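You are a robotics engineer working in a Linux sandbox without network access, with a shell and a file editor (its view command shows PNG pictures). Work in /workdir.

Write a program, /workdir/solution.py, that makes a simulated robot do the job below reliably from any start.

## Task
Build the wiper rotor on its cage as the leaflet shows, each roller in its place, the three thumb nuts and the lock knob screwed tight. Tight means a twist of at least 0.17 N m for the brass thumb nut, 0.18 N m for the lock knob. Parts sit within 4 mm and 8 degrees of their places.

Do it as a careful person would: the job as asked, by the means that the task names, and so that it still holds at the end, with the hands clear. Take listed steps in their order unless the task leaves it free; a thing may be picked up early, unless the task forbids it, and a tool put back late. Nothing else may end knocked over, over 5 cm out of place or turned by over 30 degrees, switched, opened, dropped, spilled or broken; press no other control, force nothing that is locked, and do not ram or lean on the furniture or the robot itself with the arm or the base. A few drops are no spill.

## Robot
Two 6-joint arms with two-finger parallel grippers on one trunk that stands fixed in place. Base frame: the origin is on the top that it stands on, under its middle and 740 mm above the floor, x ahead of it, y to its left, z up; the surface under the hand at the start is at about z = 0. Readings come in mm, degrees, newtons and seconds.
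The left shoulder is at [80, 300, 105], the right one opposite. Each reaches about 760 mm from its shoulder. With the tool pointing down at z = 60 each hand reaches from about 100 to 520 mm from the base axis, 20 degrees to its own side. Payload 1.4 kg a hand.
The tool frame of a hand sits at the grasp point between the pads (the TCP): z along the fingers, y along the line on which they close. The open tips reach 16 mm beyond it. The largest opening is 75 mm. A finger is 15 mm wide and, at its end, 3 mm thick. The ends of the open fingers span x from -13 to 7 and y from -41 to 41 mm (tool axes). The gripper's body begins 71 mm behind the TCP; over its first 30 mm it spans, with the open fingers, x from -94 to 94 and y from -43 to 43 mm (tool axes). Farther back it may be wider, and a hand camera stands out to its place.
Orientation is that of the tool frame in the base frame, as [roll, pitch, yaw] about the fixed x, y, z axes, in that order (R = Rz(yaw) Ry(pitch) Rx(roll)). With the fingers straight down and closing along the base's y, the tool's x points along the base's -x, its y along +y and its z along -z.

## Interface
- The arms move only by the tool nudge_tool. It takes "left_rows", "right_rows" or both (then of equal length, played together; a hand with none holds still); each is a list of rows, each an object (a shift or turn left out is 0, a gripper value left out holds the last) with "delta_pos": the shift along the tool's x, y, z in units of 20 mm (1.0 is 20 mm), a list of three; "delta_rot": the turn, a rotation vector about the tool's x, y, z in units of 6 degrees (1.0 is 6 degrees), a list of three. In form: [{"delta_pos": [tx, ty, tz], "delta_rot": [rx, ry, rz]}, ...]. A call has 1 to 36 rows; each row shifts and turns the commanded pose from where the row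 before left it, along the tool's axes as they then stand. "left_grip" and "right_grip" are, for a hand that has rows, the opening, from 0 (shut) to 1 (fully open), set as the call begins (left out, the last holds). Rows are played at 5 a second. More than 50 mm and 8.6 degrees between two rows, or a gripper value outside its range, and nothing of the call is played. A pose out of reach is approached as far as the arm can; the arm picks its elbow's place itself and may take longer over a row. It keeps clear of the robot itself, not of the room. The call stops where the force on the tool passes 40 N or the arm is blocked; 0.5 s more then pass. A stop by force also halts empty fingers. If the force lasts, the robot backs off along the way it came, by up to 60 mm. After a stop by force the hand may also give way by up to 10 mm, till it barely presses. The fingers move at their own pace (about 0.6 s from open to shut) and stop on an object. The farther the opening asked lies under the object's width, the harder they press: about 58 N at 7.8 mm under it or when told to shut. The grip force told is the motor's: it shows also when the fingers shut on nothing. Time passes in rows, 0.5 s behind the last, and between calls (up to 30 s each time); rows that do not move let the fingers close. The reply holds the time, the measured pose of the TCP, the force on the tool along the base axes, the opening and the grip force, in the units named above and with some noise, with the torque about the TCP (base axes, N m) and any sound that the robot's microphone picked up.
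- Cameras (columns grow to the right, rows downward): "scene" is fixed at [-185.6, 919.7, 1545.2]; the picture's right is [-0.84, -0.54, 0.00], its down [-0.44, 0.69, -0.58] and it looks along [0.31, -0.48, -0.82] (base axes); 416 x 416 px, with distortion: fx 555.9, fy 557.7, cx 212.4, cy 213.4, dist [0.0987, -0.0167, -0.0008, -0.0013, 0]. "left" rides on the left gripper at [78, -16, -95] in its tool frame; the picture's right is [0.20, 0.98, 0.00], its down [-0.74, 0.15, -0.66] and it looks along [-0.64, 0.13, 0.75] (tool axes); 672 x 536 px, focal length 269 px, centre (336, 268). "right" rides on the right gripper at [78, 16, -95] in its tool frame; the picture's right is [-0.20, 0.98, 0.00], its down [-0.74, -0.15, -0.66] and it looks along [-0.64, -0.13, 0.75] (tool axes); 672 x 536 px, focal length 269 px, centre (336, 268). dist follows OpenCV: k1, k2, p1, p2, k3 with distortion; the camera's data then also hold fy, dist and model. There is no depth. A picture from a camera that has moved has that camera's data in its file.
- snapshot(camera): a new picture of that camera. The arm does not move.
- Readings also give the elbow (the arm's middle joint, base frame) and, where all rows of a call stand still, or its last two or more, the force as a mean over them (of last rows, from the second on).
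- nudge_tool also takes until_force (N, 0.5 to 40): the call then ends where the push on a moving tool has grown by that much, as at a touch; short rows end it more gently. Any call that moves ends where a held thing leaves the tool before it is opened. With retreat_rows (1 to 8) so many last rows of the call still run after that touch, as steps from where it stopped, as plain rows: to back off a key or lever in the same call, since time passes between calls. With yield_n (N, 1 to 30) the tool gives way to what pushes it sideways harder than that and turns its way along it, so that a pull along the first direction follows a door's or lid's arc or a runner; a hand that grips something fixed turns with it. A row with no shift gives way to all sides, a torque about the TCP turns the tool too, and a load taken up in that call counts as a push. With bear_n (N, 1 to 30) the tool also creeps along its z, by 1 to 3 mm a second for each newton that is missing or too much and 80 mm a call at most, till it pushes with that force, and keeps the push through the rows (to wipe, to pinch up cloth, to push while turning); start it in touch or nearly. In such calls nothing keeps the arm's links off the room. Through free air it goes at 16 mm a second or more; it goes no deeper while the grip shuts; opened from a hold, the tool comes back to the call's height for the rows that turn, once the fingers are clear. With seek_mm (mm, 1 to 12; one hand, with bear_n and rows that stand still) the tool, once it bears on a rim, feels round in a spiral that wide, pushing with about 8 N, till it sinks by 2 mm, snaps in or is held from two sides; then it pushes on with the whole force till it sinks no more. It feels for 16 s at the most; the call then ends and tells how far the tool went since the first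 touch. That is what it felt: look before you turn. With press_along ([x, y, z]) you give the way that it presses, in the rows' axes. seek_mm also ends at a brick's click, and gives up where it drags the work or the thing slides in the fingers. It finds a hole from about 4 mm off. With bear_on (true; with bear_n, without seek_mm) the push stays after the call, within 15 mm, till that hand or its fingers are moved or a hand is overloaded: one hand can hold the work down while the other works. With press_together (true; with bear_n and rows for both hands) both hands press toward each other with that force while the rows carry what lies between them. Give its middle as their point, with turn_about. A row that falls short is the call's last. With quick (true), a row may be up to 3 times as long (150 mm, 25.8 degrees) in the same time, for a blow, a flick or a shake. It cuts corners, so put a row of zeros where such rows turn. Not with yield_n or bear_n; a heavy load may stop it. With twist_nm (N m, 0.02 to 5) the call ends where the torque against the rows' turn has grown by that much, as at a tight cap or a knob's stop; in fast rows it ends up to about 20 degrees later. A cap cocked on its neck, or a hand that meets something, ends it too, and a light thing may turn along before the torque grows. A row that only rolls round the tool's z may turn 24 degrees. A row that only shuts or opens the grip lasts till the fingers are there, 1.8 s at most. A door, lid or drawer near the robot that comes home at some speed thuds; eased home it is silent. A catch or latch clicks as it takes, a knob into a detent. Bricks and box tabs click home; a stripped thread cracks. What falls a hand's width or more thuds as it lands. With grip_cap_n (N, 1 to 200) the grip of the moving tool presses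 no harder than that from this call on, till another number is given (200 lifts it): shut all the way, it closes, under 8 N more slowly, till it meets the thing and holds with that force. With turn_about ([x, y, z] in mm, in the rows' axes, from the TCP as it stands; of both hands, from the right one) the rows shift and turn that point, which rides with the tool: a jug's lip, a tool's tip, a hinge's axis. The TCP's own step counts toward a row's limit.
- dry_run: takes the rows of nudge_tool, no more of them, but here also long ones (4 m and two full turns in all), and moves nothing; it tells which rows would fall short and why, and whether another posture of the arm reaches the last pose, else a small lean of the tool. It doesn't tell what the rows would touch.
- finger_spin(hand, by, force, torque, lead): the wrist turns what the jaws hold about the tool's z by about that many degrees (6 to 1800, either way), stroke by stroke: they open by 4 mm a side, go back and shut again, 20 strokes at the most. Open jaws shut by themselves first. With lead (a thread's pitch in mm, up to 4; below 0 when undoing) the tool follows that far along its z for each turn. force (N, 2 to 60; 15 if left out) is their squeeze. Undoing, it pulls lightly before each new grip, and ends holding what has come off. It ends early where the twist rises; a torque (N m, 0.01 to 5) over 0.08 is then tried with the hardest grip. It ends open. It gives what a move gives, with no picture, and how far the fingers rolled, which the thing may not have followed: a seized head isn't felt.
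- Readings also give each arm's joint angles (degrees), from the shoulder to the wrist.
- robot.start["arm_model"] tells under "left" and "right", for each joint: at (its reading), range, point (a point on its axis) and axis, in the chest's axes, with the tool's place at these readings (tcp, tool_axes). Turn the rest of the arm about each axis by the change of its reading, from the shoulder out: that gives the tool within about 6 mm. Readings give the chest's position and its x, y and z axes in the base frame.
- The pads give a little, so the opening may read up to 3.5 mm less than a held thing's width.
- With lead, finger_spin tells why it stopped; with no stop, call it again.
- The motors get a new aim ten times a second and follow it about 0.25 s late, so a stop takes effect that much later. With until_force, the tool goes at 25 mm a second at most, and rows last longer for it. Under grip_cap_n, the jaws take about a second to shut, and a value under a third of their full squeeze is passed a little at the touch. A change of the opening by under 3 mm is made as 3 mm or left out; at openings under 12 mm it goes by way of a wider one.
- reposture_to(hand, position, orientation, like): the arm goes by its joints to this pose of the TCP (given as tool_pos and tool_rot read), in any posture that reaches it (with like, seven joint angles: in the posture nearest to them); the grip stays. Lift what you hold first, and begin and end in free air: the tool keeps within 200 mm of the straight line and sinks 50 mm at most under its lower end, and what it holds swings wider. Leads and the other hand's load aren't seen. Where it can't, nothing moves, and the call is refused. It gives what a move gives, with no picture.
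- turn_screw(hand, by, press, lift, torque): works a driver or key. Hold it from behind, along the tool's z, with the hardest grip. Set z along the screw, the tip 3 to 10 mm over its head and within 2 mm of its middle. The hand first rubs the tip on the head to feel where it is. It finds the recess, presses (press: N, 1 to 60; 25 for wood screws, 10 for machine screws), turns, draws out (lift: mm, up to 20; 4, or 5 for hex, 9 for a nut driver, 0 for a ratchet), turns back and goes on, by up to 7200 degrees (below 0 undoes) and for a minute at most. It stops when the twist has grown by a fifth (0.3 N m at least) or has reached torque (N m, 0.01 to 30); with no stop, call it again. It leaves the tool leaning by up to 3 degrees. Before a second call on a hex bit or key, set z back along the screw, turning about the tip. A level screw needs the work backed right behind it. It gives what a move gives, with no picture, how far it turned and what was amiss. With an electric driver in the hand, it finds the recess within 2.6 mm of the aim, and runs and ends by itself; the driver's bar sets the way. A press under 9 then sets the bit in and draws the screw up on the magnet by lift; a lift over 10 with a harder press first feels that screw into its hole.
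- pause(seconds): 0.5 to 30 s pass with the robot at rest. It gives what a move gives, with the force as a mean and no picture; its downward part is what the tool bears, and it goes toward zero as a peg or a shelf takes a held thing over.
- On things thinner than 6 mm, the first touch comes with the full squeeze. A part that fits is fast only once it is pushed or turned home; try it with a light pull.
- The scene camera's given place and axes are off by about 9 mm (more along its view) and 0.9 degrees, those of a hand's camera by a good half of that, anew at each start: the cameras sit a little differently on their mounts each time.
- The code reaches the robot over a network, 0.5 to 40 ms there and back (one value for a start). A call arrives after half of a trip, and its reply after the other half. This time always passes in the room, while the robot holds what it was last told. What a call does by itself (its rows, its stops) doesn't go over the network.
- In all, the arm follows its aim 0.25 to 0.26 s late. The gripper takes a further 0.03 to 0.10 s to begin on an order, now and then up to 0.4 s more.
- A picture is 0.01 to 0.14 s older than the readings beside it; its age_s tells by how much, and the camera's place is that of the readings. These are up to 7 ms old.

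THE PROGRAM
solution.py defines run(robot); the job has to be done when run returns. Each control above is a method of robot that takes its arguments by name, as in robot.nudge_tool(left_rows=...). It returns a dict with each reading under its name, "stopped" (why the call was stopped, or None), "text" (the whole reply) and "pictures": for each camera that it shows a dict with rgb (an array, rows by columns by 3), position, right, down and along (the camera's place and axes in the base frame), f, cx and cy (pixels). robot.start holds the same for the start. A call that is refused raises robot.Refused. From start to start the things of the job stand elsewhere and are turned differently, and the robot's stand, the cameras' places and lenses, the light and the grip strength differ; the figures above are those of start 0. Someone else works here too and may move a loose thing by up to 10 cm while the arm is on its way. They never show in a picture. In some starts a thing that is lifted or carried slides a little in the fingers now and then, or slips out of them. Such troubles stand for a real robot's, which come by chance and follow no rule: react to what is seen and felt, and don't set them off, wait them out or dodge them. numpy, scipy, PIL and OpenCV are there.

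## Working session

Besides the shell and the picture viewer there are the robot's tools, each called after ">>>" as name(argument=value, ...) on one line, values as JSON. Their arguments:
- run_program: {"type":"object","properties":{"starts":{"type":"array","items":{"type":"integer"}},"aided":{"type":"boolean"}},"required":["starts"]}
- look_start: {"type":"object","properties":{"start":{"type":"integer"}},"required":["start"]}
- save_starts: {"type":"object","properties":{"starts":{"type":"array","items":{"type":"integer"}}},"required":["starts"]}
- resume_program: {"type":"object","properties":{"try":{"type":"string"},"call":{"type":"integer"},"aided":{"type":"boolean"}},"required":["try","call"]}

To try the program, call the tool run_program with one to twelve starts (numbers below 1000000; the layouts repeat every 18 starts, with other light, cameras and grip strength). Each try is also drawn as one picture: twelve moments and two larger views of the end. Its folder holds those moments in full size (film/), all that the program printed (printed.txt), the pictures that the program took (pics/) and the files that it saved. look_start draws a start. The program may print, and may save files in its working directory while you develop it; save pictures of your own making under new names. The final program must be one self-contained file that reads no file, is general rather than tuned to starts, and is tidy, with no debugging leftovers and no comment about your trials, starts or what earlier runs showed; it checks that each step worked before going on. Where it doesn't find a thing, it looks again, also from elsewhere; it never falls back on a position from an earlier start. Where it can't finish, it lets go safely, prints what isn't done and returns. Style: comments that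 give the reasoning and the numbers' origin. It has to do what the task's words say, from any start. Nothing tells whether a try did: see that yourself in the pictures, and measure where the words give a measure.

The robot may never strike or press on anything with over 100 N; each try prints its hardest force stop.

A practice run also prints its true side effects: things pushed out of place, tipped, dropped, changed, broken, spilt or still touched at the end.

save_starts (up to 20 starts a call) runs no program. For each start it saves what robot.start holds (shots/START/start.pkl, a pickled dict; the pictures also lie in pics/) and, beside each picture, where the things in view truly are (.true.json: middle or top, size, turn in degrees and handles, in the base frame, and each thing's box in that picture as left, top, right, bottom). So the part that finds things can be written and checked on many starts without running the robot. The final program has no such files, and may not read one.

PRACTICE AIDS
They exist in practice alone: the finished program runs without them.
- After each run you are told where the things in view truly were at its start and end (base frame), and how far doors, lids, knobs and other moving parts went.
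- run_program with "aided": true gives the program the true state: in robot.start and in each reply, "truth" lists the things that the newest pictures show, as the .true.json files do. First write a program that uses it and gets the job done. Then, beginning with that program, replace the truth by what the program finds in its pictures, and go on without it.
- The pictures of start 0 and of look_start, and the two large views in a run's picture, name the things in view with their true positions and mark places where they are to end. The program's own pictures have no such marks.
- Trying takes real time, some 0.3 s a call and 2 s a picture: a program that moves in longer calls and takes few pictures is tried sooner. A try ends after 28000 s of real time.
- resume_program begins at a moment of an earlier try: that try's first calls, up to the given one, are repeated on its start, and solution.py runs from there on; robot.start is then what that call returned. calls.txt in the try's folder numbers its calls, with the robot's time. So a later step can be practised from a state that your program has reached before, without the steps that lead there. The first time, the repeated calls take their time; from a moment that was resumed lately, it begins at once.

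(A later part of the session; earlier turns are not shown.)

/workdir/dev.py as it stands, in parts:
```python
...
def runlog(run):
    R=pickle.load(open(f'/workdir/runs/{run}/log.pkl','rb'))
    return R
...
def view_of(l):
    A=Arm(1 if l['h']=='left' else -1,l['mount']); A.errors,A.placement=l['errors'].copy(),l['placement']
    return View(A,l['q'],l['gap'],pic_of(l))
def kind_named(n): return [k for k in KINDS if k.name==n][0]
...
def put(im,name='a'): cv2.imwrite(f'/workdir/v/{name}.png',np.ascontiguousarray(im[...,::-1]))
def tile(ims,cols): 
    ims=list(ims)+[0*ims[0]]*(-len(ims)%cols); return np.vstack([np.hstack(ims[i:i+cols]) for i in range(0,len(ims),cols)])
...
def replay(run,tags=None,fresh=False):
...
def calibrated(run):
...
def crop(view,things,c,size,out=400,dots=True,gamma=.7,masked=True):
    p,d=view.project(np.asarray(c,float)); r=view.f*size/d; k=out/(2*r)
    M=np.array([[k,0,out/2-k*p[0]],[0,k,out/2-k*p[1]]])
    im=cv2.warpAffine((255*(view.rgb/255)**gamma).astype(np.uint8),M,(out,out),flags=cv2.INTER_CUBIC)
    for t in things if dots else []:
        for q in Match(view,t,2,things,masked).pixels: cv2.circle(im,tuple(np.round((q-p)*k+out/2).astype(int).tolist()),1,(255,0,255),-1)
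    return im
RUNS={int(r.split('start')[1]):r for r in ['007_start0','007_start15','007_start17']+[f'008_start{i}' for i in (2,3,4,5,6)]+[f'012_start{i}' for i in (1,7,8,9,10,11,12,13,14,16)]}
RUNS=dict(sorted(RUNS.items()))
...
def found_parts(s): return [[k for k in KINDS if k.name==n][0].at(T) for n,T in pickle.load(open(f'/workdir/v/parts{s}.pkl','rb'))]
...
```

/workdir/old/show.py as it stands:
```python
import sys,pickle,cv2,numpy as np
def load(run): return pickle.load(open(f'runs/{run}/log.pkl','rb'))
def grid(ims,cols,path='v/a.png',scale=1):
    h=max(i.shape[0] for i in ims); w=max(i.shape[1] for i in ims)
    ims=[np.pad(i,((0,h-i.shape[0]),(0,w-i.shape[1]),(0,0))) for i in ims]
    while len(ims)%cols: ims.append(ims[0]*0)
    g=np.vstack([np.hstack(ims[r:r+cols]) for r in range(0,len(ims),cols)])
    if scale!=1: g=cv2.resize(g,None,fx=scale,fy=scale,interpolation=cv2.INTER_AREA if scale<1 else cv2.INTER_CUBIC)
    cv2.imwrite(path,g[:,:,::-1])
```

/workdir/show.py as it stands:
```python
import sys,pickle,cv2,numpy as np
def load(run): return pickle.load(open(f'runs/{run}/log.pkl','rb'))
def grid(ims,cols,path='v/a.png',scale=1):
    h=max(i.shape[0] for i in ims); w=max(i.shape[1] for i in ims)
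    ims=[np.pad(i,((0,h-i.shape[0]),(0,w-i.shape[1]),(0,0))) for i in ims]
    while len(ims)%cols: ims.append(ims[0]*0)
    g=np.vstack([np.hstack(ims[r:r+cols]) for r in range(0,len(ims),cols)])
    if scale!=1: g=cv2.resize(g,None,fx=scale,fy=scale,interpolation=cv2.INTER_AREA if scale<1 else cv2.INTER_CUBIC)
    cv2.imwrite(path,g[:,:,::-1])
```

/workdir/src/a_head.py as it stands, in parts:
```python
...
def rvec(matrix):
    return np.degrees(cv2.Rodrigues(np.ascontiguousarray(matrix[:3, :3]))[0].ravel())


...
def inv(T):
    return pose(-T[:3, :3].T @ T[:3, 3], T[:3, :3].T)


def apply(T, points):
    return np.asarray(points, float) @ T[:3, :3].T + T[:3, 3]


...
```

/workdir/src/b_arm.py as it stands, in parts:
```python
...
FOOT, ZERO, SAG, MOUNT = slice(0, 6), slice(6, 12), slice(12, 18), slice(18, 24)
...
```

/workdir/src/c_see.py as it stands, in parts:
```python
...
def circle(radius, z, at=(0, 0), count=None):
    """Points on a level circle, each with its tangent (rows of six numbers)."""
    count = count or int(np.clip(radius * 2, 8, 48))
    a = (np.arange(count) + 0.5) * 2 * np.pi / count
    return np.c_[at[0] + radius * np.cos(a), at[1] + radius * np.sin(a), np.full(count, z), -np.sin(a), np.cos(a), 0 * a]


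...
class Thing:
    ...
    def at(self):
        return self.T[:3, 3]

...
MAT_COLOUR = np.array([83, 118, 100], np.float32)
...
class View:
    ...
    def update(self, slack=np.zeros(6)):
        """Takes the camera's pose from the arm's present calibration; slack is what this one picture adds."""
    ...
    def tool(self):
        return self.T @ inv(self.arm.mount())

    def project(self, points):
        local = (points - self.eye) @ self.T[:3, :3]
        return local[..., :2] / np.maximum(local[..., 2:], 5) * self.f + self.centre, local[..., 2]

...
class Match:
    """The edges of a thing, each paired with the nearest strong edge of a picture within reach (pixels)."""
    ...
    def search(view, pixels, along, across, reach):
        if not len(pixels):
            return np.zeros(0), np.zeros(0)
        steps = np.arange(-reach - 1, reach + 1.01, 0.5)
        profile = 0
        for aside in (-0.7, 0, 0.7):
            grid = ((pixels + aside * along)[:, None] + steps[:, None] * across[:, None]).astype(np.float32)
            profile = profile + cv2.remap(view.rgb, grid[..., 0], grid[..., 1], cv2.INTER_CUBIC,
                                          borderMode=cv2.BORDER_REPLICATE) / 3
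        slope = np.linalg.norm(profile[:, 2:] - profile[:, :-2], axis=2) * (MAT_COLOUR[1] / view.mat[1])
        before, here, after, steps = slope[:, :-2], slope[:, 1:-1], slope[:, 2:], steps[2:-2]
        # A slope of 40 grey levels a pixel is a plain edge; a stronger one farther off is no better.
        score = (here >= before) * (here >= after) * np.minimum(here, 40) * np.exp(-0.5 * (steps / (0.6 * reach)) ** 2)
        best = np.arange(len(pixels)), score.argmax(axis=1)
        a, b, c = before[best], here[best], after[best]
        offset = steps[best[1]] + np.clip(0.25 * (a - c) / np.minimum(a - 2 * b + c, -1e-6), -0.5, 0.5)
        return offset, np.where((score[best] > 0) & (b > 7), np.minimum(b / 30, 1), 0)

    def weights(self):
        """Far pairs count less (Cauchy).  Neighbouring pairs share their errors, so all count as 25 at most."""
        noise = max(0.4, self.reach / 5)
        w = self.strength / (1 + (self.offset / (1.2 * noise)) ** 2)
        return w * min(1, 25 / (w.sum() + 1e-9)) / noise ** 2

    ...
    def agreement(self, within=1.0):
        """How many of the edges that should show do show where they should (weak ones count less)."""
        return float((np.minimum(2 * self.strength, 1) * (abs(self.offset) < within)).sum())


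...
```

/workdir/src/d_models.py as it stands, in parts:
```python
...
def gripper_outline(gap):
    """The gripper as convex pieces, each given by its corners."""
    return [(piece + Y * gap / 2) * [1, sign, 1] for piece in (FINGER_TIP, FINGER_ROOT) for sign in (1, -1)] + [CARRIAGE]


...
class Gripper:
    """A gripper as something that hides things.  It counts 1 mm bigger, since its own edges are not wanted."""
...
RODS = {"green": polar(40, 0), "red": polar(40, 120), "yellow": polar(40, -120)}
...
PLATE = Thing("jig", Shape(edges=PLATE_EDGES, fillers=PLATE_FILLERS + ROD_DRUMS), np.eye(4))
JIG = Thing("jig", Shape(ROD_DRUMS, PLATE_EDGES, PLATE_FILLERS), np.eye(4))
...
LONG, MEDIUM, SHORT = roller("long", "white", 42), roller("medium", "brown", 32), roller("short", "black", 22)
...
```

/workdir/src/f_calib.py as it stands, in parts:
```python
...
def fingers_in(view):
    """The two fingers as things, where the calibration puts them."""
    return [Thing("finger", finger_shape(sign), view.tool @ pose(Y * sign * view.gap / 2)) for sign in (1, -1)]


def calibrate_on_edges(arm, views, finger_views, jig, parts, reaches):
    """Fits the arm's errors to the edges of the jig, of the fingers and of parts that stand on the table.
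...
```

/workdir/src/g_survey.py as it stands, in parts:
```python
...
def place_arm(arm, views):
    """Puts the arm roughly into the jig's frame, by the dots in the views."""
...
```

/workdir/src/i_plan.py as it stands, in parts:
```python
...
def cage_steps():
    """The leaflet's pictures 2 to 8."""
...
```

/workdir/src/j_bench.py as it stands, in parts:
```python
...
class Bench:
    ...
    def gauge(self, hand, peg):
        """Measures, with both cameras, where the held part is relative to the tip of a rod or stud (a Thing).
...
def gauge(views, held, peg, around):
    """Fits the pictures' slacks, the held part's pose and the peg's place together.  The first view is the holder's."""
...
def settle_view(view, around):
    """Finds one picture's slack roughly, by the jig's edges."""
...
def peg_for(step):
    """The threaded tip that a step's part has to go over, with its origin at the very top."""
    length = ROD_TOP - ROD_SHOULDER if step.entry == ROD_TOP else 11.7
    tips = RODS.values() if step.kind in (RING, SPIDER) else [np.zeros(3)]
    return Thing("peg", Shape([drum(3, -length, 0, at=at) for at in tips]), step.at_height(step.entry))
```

>>> run_program(starts=[0,15,3])

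```text
start 0: the program ran to its end; ended at 317 s after 139 calls; force stops 0; side effects: none; picture: runs/013_start0/film.png
truly, at the start (base frame, mm): long roller middle [256.0, 218.0, 21.0], turned 140.0 degrees; short roller middle [345.0, 316.0, 11.0], turned 153.0 degrees; medium roller middle [330.0, 409.0, 16.0], turned 103.0 degrees; short roller middle [213.0, -44.0, 11.0], turned 20.0 degrees; long roller middle [301.0, 263.0, 21.0], turned -12.0 degrees; medium roller middle [132.0, 189.0, 16.0], turned 154.0 degrees; guide ring middle [394.0, -294.0, 15.0], turned -66.0 degrees; medium roller middle [231.0, 34.0, 16.0], turned 15.0 degrees; short roller middle [461.0, 159.0, 11.0], turned 16.0 degrees; medium roller middle [264.0, -26.0, 16.0], turned -12.0 degrees; short roller middle [461.0, 39.0, 11.0], turned 15.0 degrees; long roller middle [400.0, 37.0, 21.0], turned -132.0 degrees; drive spider middle [312.0, -516.0, 37.0], turned 174.0 degrees; spreader disc middle [163.0, -189.0, 7.0], turned -171.0 degrees; hex coupling middle [492.0, -68.0, 10.0], turned 35.0 degrees; brass thumb nut middle [578.0, -365.0, 7.0], turned 165.0 degrees
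truly, at the end (base frame, mm): long roller middle [256.0, 218.0, 21.0], turned 140.0 degrees; short roller middle [345.0, 316.0, 11.0], turned 153.0 degrees; medium roller middle [330.0, 409.0, 16.0], turned 103.0 degrees; short roller middle [356.0, -105.0, 29.0], turned -11.0 degrees; long roller middle [301.0, 263.0, 21.0], turned -12.0 degrees; guide ring middle [394.0, -294.0, 15.0], turned -66.0 degrees; medium roller middle [415.0, -70.0, 34.0], turned -14.0 degrees; long roller middle [355.0, -36.0, 39.0], turned 123.0 degrees; short roller middle [461.0, 159.0, 11.0], turned 16.0 degrees; short roller middle [461.0, 39.0, 11.0], turned 15.0 degrees; long roller middle [400.0, 37.0, 21.0], turned -132.0 degrees; drive spider middle [312.0, -516.0, 37.0], turned 174.0 degrees; spreader disc middle [163.0, -189.0, 7.0], turned -171.0 degrees; hex coupling middle [492.0, -68.0, 10.0], turned 35.0 degrees; brass thumb nut middle [578.0, -365.0, 7.0], turned 165.0 degrees; brass thumb nut middle [151.0, -309.0, 7.0], turned 162.0 degrees
.42  6.12 -0.15  0.15 -0.18]
[83 222s]  read [-0.12  0.18  7.74  0.35  0.34  0.02]
[85 222s]  gauge [0.73 0.94] [ 0.16  0.5   8.32  0.65  0.22 -0.02]
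[86 224s]  down -8.0 None [-0.23 -0.38 -7.15 -0.18 -0.41 -0.11] [ 0.   0.5 -0.1]
[87 226s]  down -26.0 None [  0.08   0.29 -24.64   0.03  -0.63  -0.16] [0.3 0.3 0.7]
[88 228s]  down -102.39 None [  1.73  -0.45 -98.55   0.28  -1.06  -0.34] [0.4 0.7 0.1]
[92 231s] MARK done
[92 231s] the medium roller in layer 1 of the green rod right -0.81 [-144.54  104.73    0.  ] -30
[94 239s] pick fit medium roller 0.95 [ 1.96  2.11 -0.06  0.   -0.   -0.  ]
[96 243s] down None [-0.14 -0.47 -1.61 -0.22 -0.36 -0.23] [ 0.85  0.59  0.56 -0.05 -0.03 -0.03] [ 0.8 -1.3  0.1]
[97 245s] shut 18.9 [ 0.94  0.71  1.05  0.12  0.07 -0.03] [-0.08 -0.5   0.14]
[98 246s] up None 18.9 [-0.3 -0.8 -1.1]
[99 253s] MARK over
[101 253s] gauge [0.82 0.73] [ 0.47 -0.8  21.91 -0.74  0.98 -0.06]
[102 255s]  read [-0.51 -0.02  7.32 -0.36  0.17 -0.  ]
[104 255s]  gauge [0.82 0.9 ] [-2.12 -0.65  7.83 -0.28  0.08 -0.07]
[105 257s]  read [-0.72 -0.07 10.31  0.45  0.06 -0.01]
[107 257s]  gauge [0.8 0.9] [-0.38 -0.14 10.71  0.43  0.17 -0.1 ]
[108 259s]  down -8.0 None [ 1.49  0.3  -9.57 -0.15 -0.06 -0.46] [ 0.8 -0.7 -0.1]
[109 260s]  down -26.0 None [  1.32   0.56 -27.59  -0.15  -0.06  -0.46] [3.3 1.3 1.3]
[110 262s]  down -88.74 None [  1.4    0.11 -86.88   0.17  -0.44  -0.5 ] [0.6 0.  0.5]
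[114 265s] MARK done
[114 265s] the short roller in layer 1 of the yellow rod right -0.73 [-162.22   26.32    0.  ] -30
[118 284s] pick fit short roller 0.93 [ 2.66  2.84 -0.42  0.   -0.   -0.  ]
[120 288s] down None [-0.75  0.33 -0.8  -0.21  0.26  0.08] [ 0.15 -1.16  0.1  -0.1   0.04 -0.02] [0.7 0.2 0.4]
[121 289s] shut 18.9 [ 0.05 -0.75  1.   -0.06  0.12  0.03] [0.51 0.47 0.21]
[122 291s] up None 18.9 [ 0.9 -0.5 -0.5]
[124 304s] MARK over
[126 304s] gauge [0.67 0.6 ] [ 0.26  0.81 23.71 -0.69 -0.88  0.16]
[127 306s]  read [-0.09 -0.9   7.23 -0.13  0.17 -0.25]
[129 306s]  gauge [0.78 1.  ] [-1.93 -2.04  8.41 -0.02  1.96 -0.36]
[130 308s]  read [ 0.59  0.91  8.5   0.09 -0.19 -0.13]
[132 308s]  gauge [0.66 0.95] [ 0.61  1.14  8.21 -1.69  0.72 -0.16]
[133 310s]  down -8.0 None [-0.19 -0.23 -7.37  0.15 -0.14  0.15] [1.1 1.4 0.7]
[134 312s]  down -26.0 None [  0.28  -0.69 -23.32   0.19  -0.7   -0.01] [0.4 0.7 0.5]
[135 313s]  down -88.74 None [  0.56   0.7  -85.39   0.28  -0.87   0.19] [ 0.6 -0.3  1.5]
[139 317s] MARK done
wall 526 cpu 55 {'nudge_tool': 398, 'snapshot': 73}

start 15: the program ran to its end; ended at 244 s after 124 calls; force stops 0; side effects: none; picture: runs/013_start15/film.png
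truly, at the start (base frame, mm): long roller middle [31.0, 447.0, 21.0], turned 146.0 degrees; short roller middle [419.0, 360.0, 11.0], turned 76.0 degrees; medium roller middle [434.0, 484.0, 16.0], turned 127.0 degrees; short roller middle [413.0, 411.0, 11.0], turned -46.0 degrees; long roller middle [484.0, 617.0, 21.0], turned -26.0 degrees; medium roller middle [279.0, 325.0, 16.0], turned 167.0 degrees; guide ring middle [469.0, 54.0, 11.0], turned -72.0 degrees; medium roller middle [329.0, 537.0, 16.0], turned 11.0 degrees; long roller middle [278.0, 274.0, 21.0], turned 57.0 degrees; short roller middle [424.0, 623.0, 11.0], turned -165.0 degrees; medium roller middle [272.0, 624.0, 16.0], turned 45.0 degrees; short roller middle [357.0, 387.0, 11.0], turned 94.0 degrees; long roller middle [289.0, 379.0, 21.0], turned 60.0 degrees; drive spider middle [369.0, -133.0, 37.0], turned 45.0 degrees; spreader disc middle [249.0, 126.0, 7.0], turned 131.0 degrees; hex coupling middle [187.0, 250.0, 10.0], turned 26.0 degrees
truly, at the end (base frame, mm): long roller middle [31.0, 447.0, 21.0], turned 146.0 degrees; short roller middle [419.0, 360.0, 11.0], turned 76.0 degrees; medium roller middle [434.0, 484.0, 16.0], turned 127.0 degrees; short roller middle [413.0, 411.0, 11.0], turned -46.0 degrees; long roller middle [484.0, 617.0, 21.0], turned -26.0 degrees; medium roller middle [279.0, 325.0, 16.0], turned 167.0 degrees; guide ring middle [469.0, 54.0, 11.0], turned -72.0 degrees; medium roller middle [329.0, 537.0, 16.0], turned 11.0 degrees; long roller middle [278.0, 274.0, 21.0], turned 57.0 degrees; short roller middle [424.0, 623.0, 11.0], turned -165.0 degrees; medium roller middle [415.0, 230.0, 34.0], turned -57.0 degrees; short roller middle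 [354.0, 196.0, 29.0], turned 12.0 degrees; long roller middle [355.0, 264.0, 39.0], turned 45.0 degrees; drive spider middle [369.0, -133.0, 37.0], turned 45.0 degrees; spreader disc middle [249.0, 126.0, 7.0], turned 131.0 degrees; hex coupling middle [187.0, 250.0, 10.0], turned 26.0 degrees
7s] MARK over
[68 167s] gauge [0.82 0.96] [-1.13 -1.15 22.82  1.4  -0.38  0.12]
[69 169s]  read [ 0.6   0.54  9.24 -0.06  0.04 -0.16]
[71 169s]  gauge [0.79 1.  ] [ 0.34  0.5   9.48 -0.2   0.1  -0.15]
[72 171s]  read [-0.2  -0.08  7.44 -0.36 -0.   -0.15]
[74 171s]  gauge [0.78 1.  ] [-0.04 -0.16  7.51 -0.06 -0.07 -0.15]
[75 173s]  down -8.0 None [-0.91  0.61 -6.58  0.14  0.03  0.24] [ 1.  -0.3  0.5]
[76 174s]  down -26.0 None [ -0.77  -0.49 -25.59   0.16   0.03   0.24] [-0.4  0.   0.4]
[77 176s]  down -102.39 None [  -1.71    0.   -100.97    0.08   -0.17    0.39] [-0.6  0.2  1.2]
[81 180s] MARK done
[81 180s] the medium roller in layer 1 of the green rod left -1.05 [-102.53  395.61    0.  ] -90
[83 187s] pick fit medium roller 0.89 [-0.87  0.39 -0.55  0.   -0.    0.  ]
[85 191s] down None [ 0.91 -0.87 -0.68  0.13  0.15  0.14] [-0.68  0.74  0.97  0.22 -0.26 -0.21] [0.5 0.3 0.3]
[86 192s] shut 18.1 [-0.41  0.24  1.23  0.05 -0.16 -0.21] [0.14 0.2  0.04]
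[87 194s] up None 18.1 [ 0.5  0.6 -1.9]
[88 201s] MARK over
[90 201s] gauge [0.74 0.63] [-0.6   1.63 23.94  1.23  1.45  0.45]
[91 203s]  read [-0.58  0.07  7.98 -0.34  0.28 -0.11]
[93 203s]  gauge [0.65 1.  ] [-1.09  0.32  8.62 -1.79  0.84  0.03]
[94 205s]  read [ 0.04  0.42  7.7   0.14  0.25 -0.1 ]
[96 205s]  gauge [0.55 1.  ] [-0.11  0.62  8.13 -0.98 -0.83  0.03]
[97 207s]  down -8.0 None [-0.15 -1.11 -5.65 -0.07 -0.56 -0.14] [-0.6  0.3 -0.2]
[98 208s]  down -26.0 None [  0.38  -0.4  -22.18   0.16  -0.82  -0.03] [-0.3  0.2  1. ]
[99 210s]  down -88.74 None [ -0.56   0.79 -87.37   0.43  -0.41   0.05] [ 0.4 -0.4 -0.8]
[103 214s] MARK done
[103 214s] the short roller in layer 1 of the yellow rod left -0.61 [-18.   157.32   0.  ] -30
[106 224s] pick fit short roller 0.84 [ 0.46  0.4  -2.09  0.   -0.   -0.  ]
[108 227s] down None [-0.16  0.36  0.35  0.12  0.02 -0.29] [ 0.    0.45 -0.67 -0.26 -0.16 -0.04] [0.6 2.  4.4]
[109 229s] shut 18.4 [-0.41  0.55 -0.62 -0.15  0.07 -0.14] [-0.05 -0.11  1.33]
[110 230s] up None 18.4 [ 0.8  0.4 -1.2]
[111 236s] MARK over
[113 236s] gauge [0.65 0.11] [ 0.91 -0.1  23.89  0.56  0.6  -0.36]
[114 238s]  read [-0.15 -0.23  7.82 -0.22  0.2   0.13]
[116 238s]  gauge [0.74 0.39] [ 0.53 -0.32  7.67 -0.49 -1.09  0.09]
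[117 240s]  read [ 0.63  0.21  8.68 -0.08 -0.17  0.  ]
[119 240s]  gauge [0.79 0.44] [ 1.14  0.37  8.14 -0.05 -0.44 -0.05]
[120 242s]  down -8.0 None [ 2.16 -0.2  -3.68 -0.33 -1.19 -0.11] [0.4 0.8 1.3]
[124 244s] MARK done
wall 400 cpu 36 {'nudge_tool': 294, 'snapshot': 70}

start 3: the program ran to its end; ended at 341 s after 130 calls; force stops 0; side effects: none; picture: runs/013_start3/film.png
truly, at the start (base frame, mm): long roller middle [118.0, 10.0, 21.0], turned 92.0 degrees; short roller middle [359.0, 286.0, 11.0], turned -85.0 degrees; medium roller middle [419.0, 186.0, 16.0], turned 69.0 degrees; short roller middle [554.0, 83.0, 11.0], turned 92.0 degrees; long roller middle [135.0, 96.0, 21.0], turned -59.0 degrees; guide ring middle [426.0, -135.0, 14.0], turned -69.0 degrees; medium roller middle [446.0, 358.0, 16.0], turned -98.0 degrees; long roller middle [424.0, 226.0, 21.0], turned -177.0 degrees; short roller middle [212.0, 266.0, 11.0], turned 134.0 degrees; medium roller middle [251.0, 148.0, 16.0], turned -62.0 degrees; short roller middle [230.0, 212.0, 11.0], turned 73.0 degrees; long roller middle [343.0, 135.0, 21.0], turned -77.0 degrees; drive spider middle [582.0, -176.0, 37.0], turned 42.0 degrees; spreader disc middle [208.0, -123.0, 7.0], turned -81.0 degrees; hex coupling middle [281.0, -90.0, 10.0], turned -96.0 degrees; brass thumb nut middle [261.0, -283.0, 7.0], turned 164.0 degrees
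truly, at the end (base frame, mm): long roller middle [355.0, 64.0, 39.0], turned 172.0 degrees; short roller middle [355.0, -5.0, 29.0], turned -123.0 degrees; medium roller middle [419.0, 186.0, 16.0], turned 69.0 degrees; short roller middle [554.0, 83.0, 11.0], turned 92.0 degrees; long roller middle [135.0, 96.0, 21.0], turned -59.0 degrees; medium roller middle [226.0, 442.0, 16.0], turned 34.0 degrees; guide ring middle [426.0, -135.0, 14.0], turned -69.0 degrees; medium roller middle [446.0, 358.0, 16.0], turned -98.0 degrees; long roller middle [424.0, 226.0, 21.0], turned -177.0 degrees; medium roller middle [415.0, 30.0, 34.0], turned -57.0 degrees; short roller middle [230.0, 212.0, 11.0], turned 73.0 degrees; long roller middle [343.0, 135.0, 21.0], turned -77.0 degrees; drive spider middle [582.0, -176.0, 37.0], turned 42.0 degrees; spreader disc middle [208.0, -123.0, 7.0], turned -81.0 degrees; hex coupling middle [281.0, -90.0, 10.0], turned -96.0 degrees; brass thumb nut middle [261.0, -283.0, 7.0], turned 164.0 degrees
 0.37  0.03 22.97  1.15 -0.99  0.18]
[79 246s]  read [ 0.35  1.85  7.   -0.14  0.41  0.07]
[80 246s]  gauge [0.91] [0.24 2.01 6.5  0.13 0.51 0.17]
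[81 248s]  read [-0.88 -1.58  8.71 -0.03 -0.09 -0.04]
[82 248s]  gauge [0.93] [-1.04 -2.02  8.58  0.01 -0.07  0.06]
[83 249s]  down -8.0 None [-0.31 -1.1  -5.46 -0.01 -0.28  0.21] [ 0.6 -0.4  0.2]
[84 250s]  down -26.0 None [  0.94  -0.05 -20.7   -0.27  -0.93   0.36] [ 1.4 -0.6  1. ]
[88 253s] MARK done
[88 253s] the medium roller in layer 1 of the green rod left -1.89 [-124.06  118.34    0.  ] 0
[91 266s] pick fit medium roller 0.9 [ 1.67 -1.89  0.45  0.   -0.   -0.  ]
[93 270s] down None [ 0.46 -0.72  0.59 -0.03  0.24  0.1 ] [ 0.97 -0.22 -0.38  0.12  0.07 -0.1 ] [-0.5  0.1  0.2]
[94 272s] shut 18.4 [ 0.75 -0.38  0.81 -0.3  -0.14 -0.15] [-0.25  0.25  0.53]
[95 274s] up None 18.4 [-1.3  0.2 -0.3]
[97 285s] MARK over
[98 285s] gauge [0.78] [ 0.51  0.29 25.25  0.48  1.15  0.31]
[99 287s]  read [ 0.4   0.71  4.9   0.24  0.63 -0.19]
[100 287s]  gauge [0.61] [ 0.14  0.73  4.54  1.54  1.4  -0.16]
[101 289s]  read [-0.28 -0.41  9.    0.13 -0.11  0.28]
[102 289s]  gauge [0.74] [-0.19 -0.3   8.92 -0.25 -0.33  0.31]
[103 290s]  down -8.0 None [ 0.18 -1.04 -5.94 -0.32 -0.29  0.26] [-2.3  1.7 -2.3]
[104 292s]  down -26.0 None [  1.74  -0.69 -24.11  -0.16  -0.5    0.52] [ 3.  -2.   1.1]
[105 294s]  down -88.74 None [  1.64  -1.93 -85.66  -0.16  -0.49   0.42] [ 1.1 -0.2  0.6]
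[109 297s] MARK done
[109 297s] the short roller in layer 1 of the yellow rod left -0.59 [-15.56 256.89   0.  ] -30
[112 310s] pick fit short roller 0.91 [ 1.71 -0.14  0.22  0.   -0.    0.  ]
[114 314s] down None [-0.28 -0.48 -2.27  0.19  0.2  -0.02] [ 1.17  0.99  0.25  0.21  0.02 -0.02] [1.  1.1 0.2]
[115 315s] shut 18.9 [ 1.32  0.7   0.85  0.03 -0.38  0.08] [-0.39  0.2   0.03]
[116 317s] up None 18.9 [ 0.4  0.5 -0.8]
[118 328s] MARK over
[119 328s] gauge [0.81] [ 0.5   0.07 25.    0.49 -1.15 -0.19]
[120 330s]  read [-0.68 -1.33  5.63  0.17  0.28 -0.12]
[121 330s]  gauge [0.77] [-0.64 -1.36  5.37  0.81 -0.04 -0.13]
[122 333s]  read [0.13 1.4  8.81 0.14 0.09 0.44]
[123 333s]  gauge [0.78] [-0.16  0.71  8.47  0.12  0.01  0.36]
[124 334s]  down -8.0 None [ 0.94 -1.41 -6.52 -0.27 -0.55  0.02] [ 0.8 -0.2 -0.2]
[125 335s]  down -26.0 None [  2.25  -2.19 -22.79  -0.46  -0.89   0.02] [ 0.3 -0.9  0.6]
[126 337s]  down -95.57 None [  2.09  -2.56 -91.07  -0.34  -0.84   0.07] [ 1.   0.1 -0.1]
[130 341s] MARK done
wall 531 cpu 69 {'nudge_tool': 401, 'snapshot': 61}
```

```bash
cd /workdir && export OMP_NUM_THREADS=1 && cat >> dev.py <<'EOF'
def crop2(view,part,hiders,c,size,out=330,masked=True,extra=()):
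    im=crop(view,[],c,size,out); p,d=view.project(np.asarray(c,float)); k=out/(2*view.f*size/d)
    for t,col in [(part,(255,0,255))]+[(e,(0,255,255)) for e in extra]:
        m=Match(view,t,2,hiders,masked)
        for q,o,s in zip(m.pixels,m.offset,m.strength): cv2.circle(im,tuple(np.round((q-p)*k+out/2).astype(int).tolist()),1,col if abs(o)<1 and s>.3 else (255,255,0),-1)
    return im
def regauge(R,call,step,size=32):
    "replays the gauge that ended with this call"
    L=[l for l in R['log'] if l['call'] in (call-1,call)]
    if not L[0]['held']: L=L[1:]
    V=[view_of(l) for l in L]; held=kind_named(L[0]['held'][0]).at(L[0]['held'][1]); peg=peg_for(step)
    M=R['marks'][max(k for k in R['marks'] if k!='fixed' and k<=call)]; around=[JIG]+[kind_named(n).at(T) for n,T in M['mounted']]
    sh=gauge(V,held,peg,around); part=held.kind.at(V[0].arm.tool(V[0].q)@held.T)
    print(call,np.array(sh),part.at-peg.at,rvec(part.T@inv(step.seat))[:2],[v.slack for v in V])
    hid=around+[part,Gripper(V[0].tool,V[0].gap)]
    return [crop2(v,part,hid,part.at+Z*min(8,part.kind.height/2-6),size,masked=i>0,extra=[peg]) for i,v in enumerate(V)]
EOF
cat > t1.py <<'EOF'
exec(open('dev.py').read())
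S=cage_steps(); ims=[]
R=runlog('013_start0')
for call,i in ((85,0),(104,1),(129,2),(132,2)): ims+=regauge(R,call,S[i])
R=runlog('013_start15')
for call,i in ((93,1),(116,2)): ims+=regauge(R,call,S[i])
put(tile(ims,4))
EOF
python3 t1.py; head -30 runs/013_start3/printed.txt; head -12 runs/013_start0/printed.txt
```

```text
85 [0.73 0.94] [0.16 0.5  8.32] [0.58 0.39] [array([-0.02,  0.09,  0.41, -0.08,  0.13, -0.01]), array([ 0.29, -0.25, -0.13,  0.09,  0.03, -0.05])]
104 [0.82 0.9 ] [-2.12 -0.65  7.83] [-0.29  0.  ] [array([ 0.18,  0.1 ,  0.12, -0.12,  0.1 , -0.05]), array([-0.28,  0.2 , -0.5 ,  0.02,  0.07, -0.07])]
129 [0.78 1.  ] [-1.93 -2.04  8.41] [-0.53  1.91] [array([-0.32, -0.32,  0.37,  0.02,  0.01, -0.1 ]), array([-0.57, -0.53, -0.1 , -0.02,  0.07,  0.01])]
132 [0.66 0.95] [0.61 1.14 8.21] [-1.84  0.26] [array([ 0.02, -0.32,  0.3 ,  0.01,  0.09, -0.05]), array([-0.7 , -0.18, -0.74, -0.1 ,  0.04, -0.01])]
93 [0.65 1.  ] [-1.09  0.32  8.62] [-2.06 -0.75] [array([ 0.57, -0.46, -0.14,  0.08, -0.  ,  0.12]), array([-0.55,  0.4 ,  0.28,  0.23,  0.05,  0.18])]
116 [0.74 0.39] [ 0.53 -0.32  7.67] [-0.19 -1.19] [array([ 0.69, -0.34, -0.37, -0.03, -0.02, -0.03]), array([-0.18,  0.12,  0.51, -0.02, -0.04,  0.02])]
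[66 162s] MARK surveyed
19
[66 162s] the long roller in layer 1 of the red rod left 0.51 [-257.59  -20.22    0.  ] 45
[70 218s] pick fit long roller 0.92 [ 1.51 -2.58  1.02 -0.   -0.   -0.  ]
[72 222s] down None [ 0.28  0.38 -0.3  -0.06  0.43  0.02] [ 0.29 -0.91  0.3   0.07  0.09 -0.28] [-0.3 -0.3  0.7]
[73 224s] shut 18.4 [ 0.91 -1.07  0.85 -0.15  0.12 -0.14] [-0.36  0.97  0.42]
[74 225s] up None 18.4 [ 0.4 -0.1 -0.3]
[77 244s] MARK over
[78 244s] gauge [0.83] [ 0.37  0.03 22.97  1.15 -0.99  0.18]
[79 246s]  read [ 0.35  1.85  7.   -0.14  0.41  0.07]
[80 246s]  gauge [0.91] [0.24 2.01 6.5  0.13 0.51 0.17]
[81 248s]  read [-0.88 -1.58  8.71 -0.03 -0.09 -0.04]
[82 248s]  gauge [0.93] [-1.04 -2.02  8.58  0.01 -0.07  0.06]
[83 249s]  down -8.0 None [-0.31 -1.1  -5.46 -0.01 -0.28  0.21] [ 0.6 -0.4  0.2]
[84 250s]  down -26.0 None [  0.94  -0.05 -20.7   -0.27  -0.93   0.36] [ 1.4 -0.6  1. ]
[88 253s] MARK done
[88 253s] the medium roller in layer 1 of the green rod left -1.89 [-124.06  118.34    0.  ] 0
[91 266s] pick fit medium roller 0.9 [ 1.67 -1.89  0.45  0.   -0.   -0.  ]
[93 270s] down None [ 0.46 -0.72  0.59 -0.03  0.24  0.1 ] [ 0.97 -0.22 -0.38  0.12  0.07 -0.1 ] [-0.5  0.1  0.2]
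[94 272s] shut 18.4 [ 0.75 -0.38  0.81 -0.3  -0.14 -0.15] [-0.25  0.25  0.53]
[95 274s] up None 18.4 [-1.3  0.2 -0.3]
[97 285s] MARK over
[98 285s] gauge [0.78] [ 0.51  0.29 25.25  0.48  1.15  0.31]
[99 287s]  read [ 0.4   0.71  4.9   0.24  0.63 -0.19]
[100 287s]  gauge [0.61] [ 0.14  0.73  4.54  1.54  1.4  -0.16]
[101 289s]  read [-0.28 -0.41  9.    0.13 -0.11  0.28]
[102 289s]  gauge [0.74] [-0.19 -0.3   8.92 -0.25 -0.33  0.31]
[103 290s]  down -8.0 None [ 0.18 -1.04 -5.94 -0.32 -0.29  0.26] [-2.3  1.7 -2.3]
[104 292s]  down -26.0 None [  1.74  -0.69 -24.11  -0.16  -0.5    0.52] [ 3.  -2.   1.1]
[105 294s]  down -88.74 None [  1.64  -1.93 -85.66  -0.16  -0.49   0.42] [ 1.1 -0.2  0.6]
[66 163s] MARK surveyed
19
[66 163s] the long roller in layer 1 of the red rod right -0.09 [-64.47 205.12   0.  ] -30
[71 199s] pick fit long roller 0.93 [ 0.89  0.47  1.07  0.   -0.   -0.  ]
[73 202s] down None [ 0.35 -0.78 -1.63 -0.17 -0.14  0.08] [ 0.19 -0.61  0.34  0.13  0.01  0.23] [0.2 0.6 0. ]
[74 204s] shut 18.5 [ 0.27 -0.6   0.76  0.21  0.16  0.23] [0.39 0.27 1.36]
[75 206s] up None 18.5 [ 0.1 -0.2 -0.4]
[77 218s] MARK over
[79 218s] gauge [0.7 1. ] [-1.26 -0.88 22.41  0.14  0.04  0.14]
[80 220s]  read [ 0.73  0.08  6.47 -0.3  -0.11 -0.21]
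[82 220s]  gauge [0.73 0.97] [ 1.14  0.42  6.12 -0.15  0.15 -0.18]
[83 222s]  read [-0.12  0.18  7.74  0.35  0.34  0.02]
```

View /workdir/v/a.png

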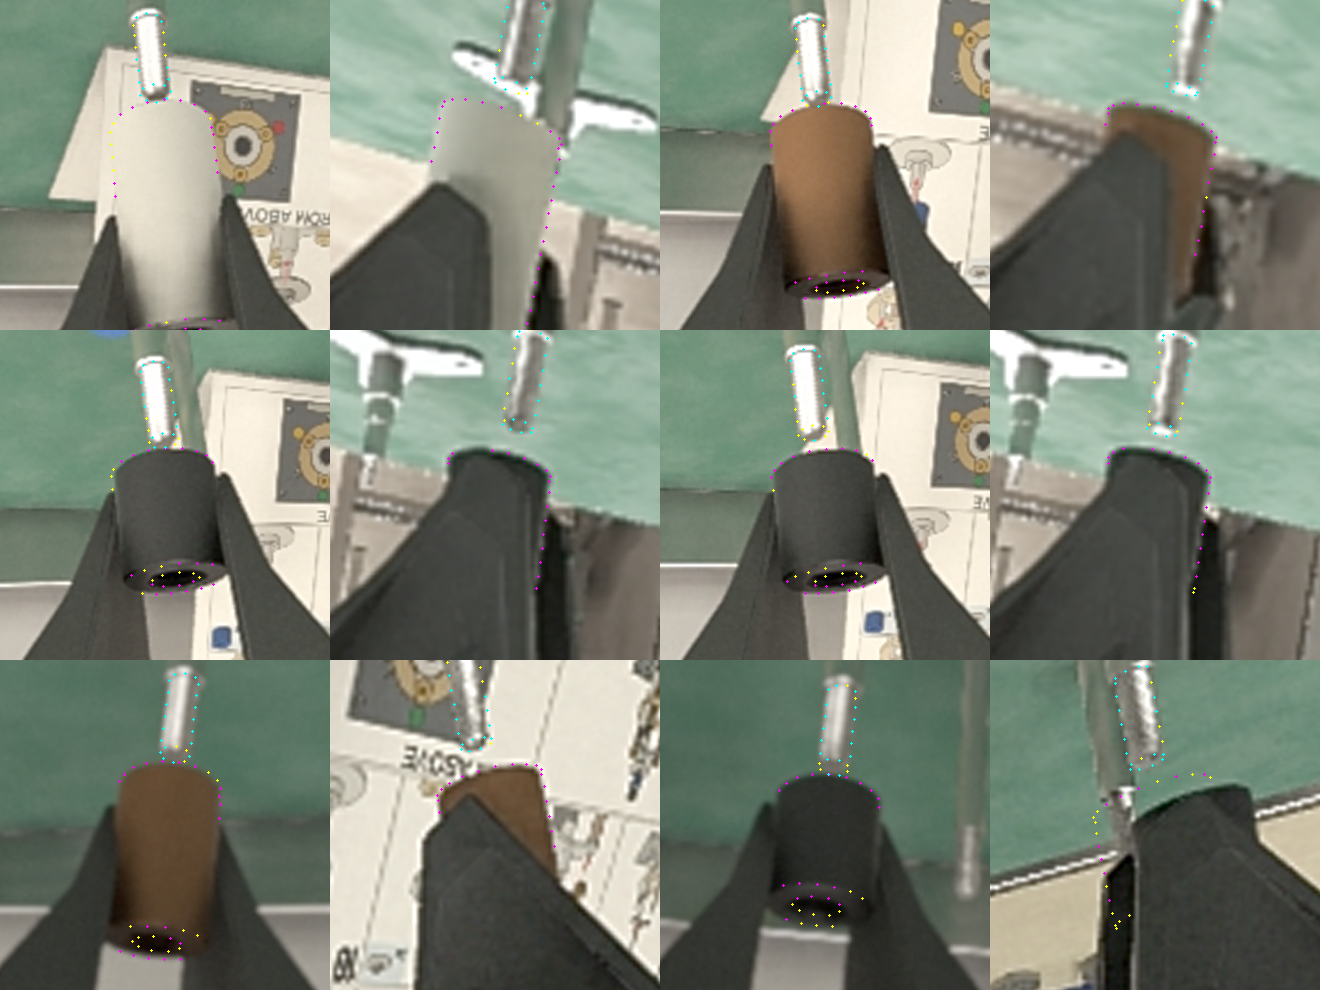

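```bash
cd /workdir && export OMP_NUM_THREADS=1 && cat > t1.py <<'EOF'
exec(open('dev.py').read())
S=cage_steps(); ims=[]
R=runlog('013_start15')
for l in R['log']:
    if l['call']>=106:
        v=view_of(l); c=RODS['yellow']+Z*175 if l['call']>106 else np.array([-18,157,10])
        im=crop(v,[JIG],c,55,330); cv2.putText(im,str(l['call']),(5,20),0,.7,(255,0,0),2); ims.append(im)
put(tile(ims,4))
EOF
python3 t1.py
```

```text
(no output)
```

View /workdir/v/a.png

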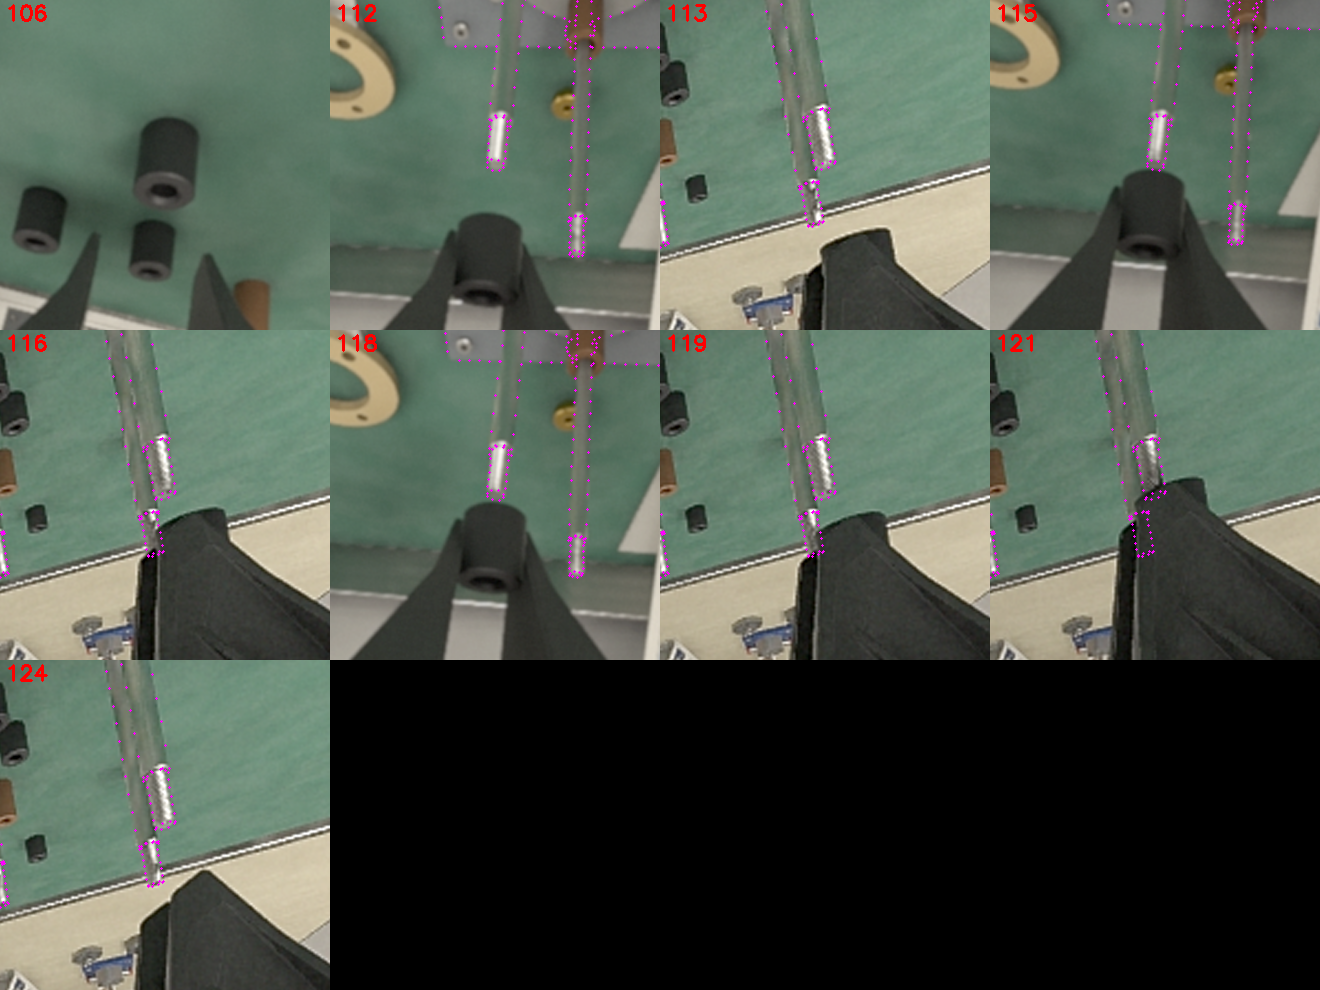

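```bash
cd /workdir && export OMP_NUM_THREADS=1 && cat > t1.py <<'EOF'
exec(open('dev.py').read())
def widths(v,p,others):
    m=Match(v,p,2,others)
    loc=apply(inv(p.T),m.points); fl=(loc[:,2]>1)&(loc[:,2]<p.kind.height-1)&(m.strength>.3)
    if fl.sum()<8: return None
    out=np.sign(((m.points-p.at)[:,:2]*m.gradient[:,:2]).sum(1)); o=(m.offset*out)[fl]; side=np.sign(np.cross(p.at-v.eye,m.points-p.at)[:,2])[fl]
    if min((side>0).sum(),(side<0).sum())<3: return None
    return (np.median(o[side>0])+np.median(o[side<0]))/2, np.linalg.norm(v.eye-p.at)
for s in (0,3,15,1,2,5,9):
    A,V=calibrated(RUNS[s]); F=found_parts(s)
    for h in V:
        res=[]
        for g in (1,2.2):
            for v in V[h]:
                if g!=1: v.rgb=(v.rgb/118)**g*118
            for k in (LONG,MEDIUM,SHORT):
                w=np.array([x for v in V[h] for p in F if p.kind is k for x in [widths(v,p,F+[JIG])] if x])
                res.append(np.median(w[:,0]))
        v=V[h][-1]; gr=np.linalg.norm(np.gradient(118*(v.rgb[...,1]/118)**(1/2.2)),axis=0)
        print(s,h,np.array(res),'sharp',np.percentile(gr,99.8).round(), v.mat.round(), 'mount',A[h].errors[MOUNT])
EOF
python3 t1.py
```

```text
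0 left [ 0.14 -0.21 -0.17  0.02 -0.08 -0.02] sharp 91.0 [ 94. 130. 108.] mount [-2.82  6.92  4.42  0.49 -0.69 -0.25]
0 right [ 0.08 -0.18 -0.21 -0.07 -0.07 -0.04] sharp 82.0 [ 91. 126. 100.] mount [-1.89  0.31 10.69 -0.25 -0.46  0.39]
3 left [ 0.18 -0.26 -0.18  0.03 -0.1  -0.02] sharp 78.0 [ 81. 116.  97.] mount [-8.87 -4.4   6.43 -0.58 -0.28 -0.19]
3 right [ 0.1  -0.16 -0.22 -0.01 -0.04 -0.04] sharp 79.0 [ 77. 114.  98.] mount [-0.74 -4.15  6.    0.13  0.29  0.13]
15 left [ 0.26 -0.31 -0.23 -0.06 -0.41  0.01] sharp 44.0 [67. 93. 75.] mount [ 0.42 -4.51 -9.95  0.44  0.17 -0.55]
15 right [ 0.07 -0.13 -0.16 -0.01 -0.06 -0.06] sharp 102.0 [ 75. 105.  85.] mount [-0.11  1.33  3.32  0.45  0.91 -0.12]
1 left [ 0.09 -0.29 -0.22 -0.03 -0.16 -0.02] sharp 74.0 [ 75. 107.  86.] mount [ 3.18  5.31 -7.03 -0.56 -0.2  -0.18]
1 right [ 0.01 -0.08 -0.12 -0.04 -0.04 -0.05] sharp 112.0 [ 79. 114.  92.] mount [-6.46 -1.46  3.75 -0.45 -0.95  0.11]
2 left [ 0.1  -0.25 -0.16 -0.01 -0.11 -0.04] sharp 80.0 [ 88. 113.  88.] mount [-2.34  4.76  2.81  0.35  0.06  0.01]
2 right [ 0.04 -0.17 -0.16 -0.06 -0.07 -0.02] sharp 96.0 [ 83. 115.  92.] mount [-2.32 -0.87 -4.39 -0.13 -0.6   0.48]
5 left [ 0.03 -0.22 -0.14  0.01 -0.09 -0.02] sharp 83.0 [ 76. 103.  86.] mount [ 2.8  -7.28 -5.39 -0.21 -0.39 -0.28]
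5 right [ 0.02 -0.06 -0.15 -0.04 -0.   -0.03] sharp 94.0 [68. 92. 75.] mount [ 7.09 -1.95 -3.94 -0.35 -0.93 -0.  ]
9 left [ 0.09 -0.17 -0.1   0.   -0.06 -0.  ] sharp 95.0 [65. 91. 75.] mount [ 5.65 -2.08 -3.81 -0.43  0.28  0.43]
9 right [ 0.2  -0.31 -0.37 -0.15 -0.11 -0.05] sharp 53.0 [ 79. 110.  91.] mount [ 5.4  -4.45  0.93 -0.12  0.03  0.07]
```

```bash
cd /workdir && export OMP_NUM_THREADS=1 && python3 - <<'EOF'
p='src/c_see.py'; s=open(p).read()
old=s[s.index("        profile = 0\n"):s.index("    def weights(self):")]
new='''        profile = 0
        for aside in (-0.7, 0, 0.7):
            grid = ((pixels + aside * along)[:, None] + steps[:, None] * across[:, None]).astype(np.float32)
            profile = profile + cv2.remap(view.rgb, grid[..., 0], grid[..., 1], cv2.INTER_CUBIC,
                                          borderMode=cv2.BORDER_REPLICATE) / 3
        # Grey levels tell how plain an edge is.  But a lens blurs light, not grey levels (gamma 2.2), and only
        # in light does the steepest point stay on the edge.
        contrast, slope = (np.linalg.norm(p[:, 2:] - p[:, :-2], axis=2) for p in (profile, np.maximum(profile, 0) ** 2.2))
        contrast = contrast[:, 1:-1] * (MAT_COLOUR[1] / view.mat[1])
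        before, here, after, steps = slope[:, :-2], slope[:, 1:-1], slope[:, 2:], steps[2:-2]
        # A contrast of 40 grey levels a pixel is a plain edge; a stronger one farther off is no better.
        score = (here >= before) * (here >= after) * np.minimum(contrast, 40) * np.exp(-0.5 * (steps / (0.6 * reach)) ** 2)
        best = np.arange(len(pixels)), score.argmax(axis=1)
        a, b, c = before[best], here[best], after[best]
        offset = steps[best[1]] + np.clip(0.25 * (a - c) / np.minimum(a - 2 * b + c, -1e-6), -0.5, 0.5)
        return offset, np.where((score[best] > 0) & (contrast[best] > 7), np.minimum(contrast[best] / 30, 1), 0)

'''
s=s.replace(old,new); open(p,'w').write(s)
EOF
cat > t1.py <<'EOF'
exec(open('dev.py').read())
S=cage_steps(); ims=[]
R=runlog('013_start15'); A,V=replay('013_start15',('round',),fresh=True)
old={l['h']:l['errors'] for l in R['log']}
for h in V:
    place_arm(A[h],V[h]); calibrate_on_edges(A[h],V[h],[],PLATE,[],(6,5,4,3)); calibrate_on_edges(A[h],V[h],[v for v in V[h] if v.gap>70],JIG,[],(4,3,3,2,2))
    print(h,old[h][6:],'\n',A[h].errors[6:], np.mean([Match(v,JIG,2).agreement()/max(1,len(Match(v,JIG,2).offset)) for v in V[h][7:]]))
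for new in (0,1):
  for c in (112,118):
    a,b=[l for l in R['log'] if l['call'] in (c,c+1)]
    va,vb=view_of(a),view_of(b)
    if new: va.arm,vb.arm=A['left'],A['right']; va.update(); vb.update()
    for v in (va,vb): settle_view(v,[JIG])
    im=crop(vb,[JIG],va.tool[:3,3],45,330); p,d=vb.project(va.tool[:3,3]); k=330/(2*vb.f*45/d)
    for pc in gripper_outline(va.gap)[:4]:
        px=(vb.project(apply(va.tool,pc))[0]-p)*k+165; cv2.polylines(im,[cv2.convexHull(px.round().astype(np.int32))],True,(255,255,0),1)
    ims.append(im)
v=[v for v in V['left'] if v.gap>70][0]
ims+=[crop(v,fingers_in(v),apply(v.tool,[0,s*40,-10]),45,330,masked=False) for s in (1,-1)]
put(tile(ims,3))
EOF
python3 t1.py
```

```text
left [ 0.   -0.57  0.84  2.76 -0.04  0.62  0.    0.03  0.06  0.38  1.17  0.49  0.39 -4.65 -9.85  0.46  0.15 -0.62] 
 [  0.    -0.38   0.41   2.99  -0.05   0.79   0.     0.03   0.06   0.38   0.89   0.49   0.65  -4.39 -10.77   0.45   0.11  -0.46] 0.8204672127250409
right [ 0.    0.54 -0.27  0.06  1.58  1.21  0.    0.04  0.05  0.33  1.05  0.51 -0.12  1.43  3.22  0.45  0.93 -0.06] 
 [ 0.    0.54 -0.19 -0.01  1.55  1.26  0.    0.03  0.05  0.32  0.99  0.5   0.02  1.32  2.95  0.43  0.87 -0.12] 0.9377614308692657
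```

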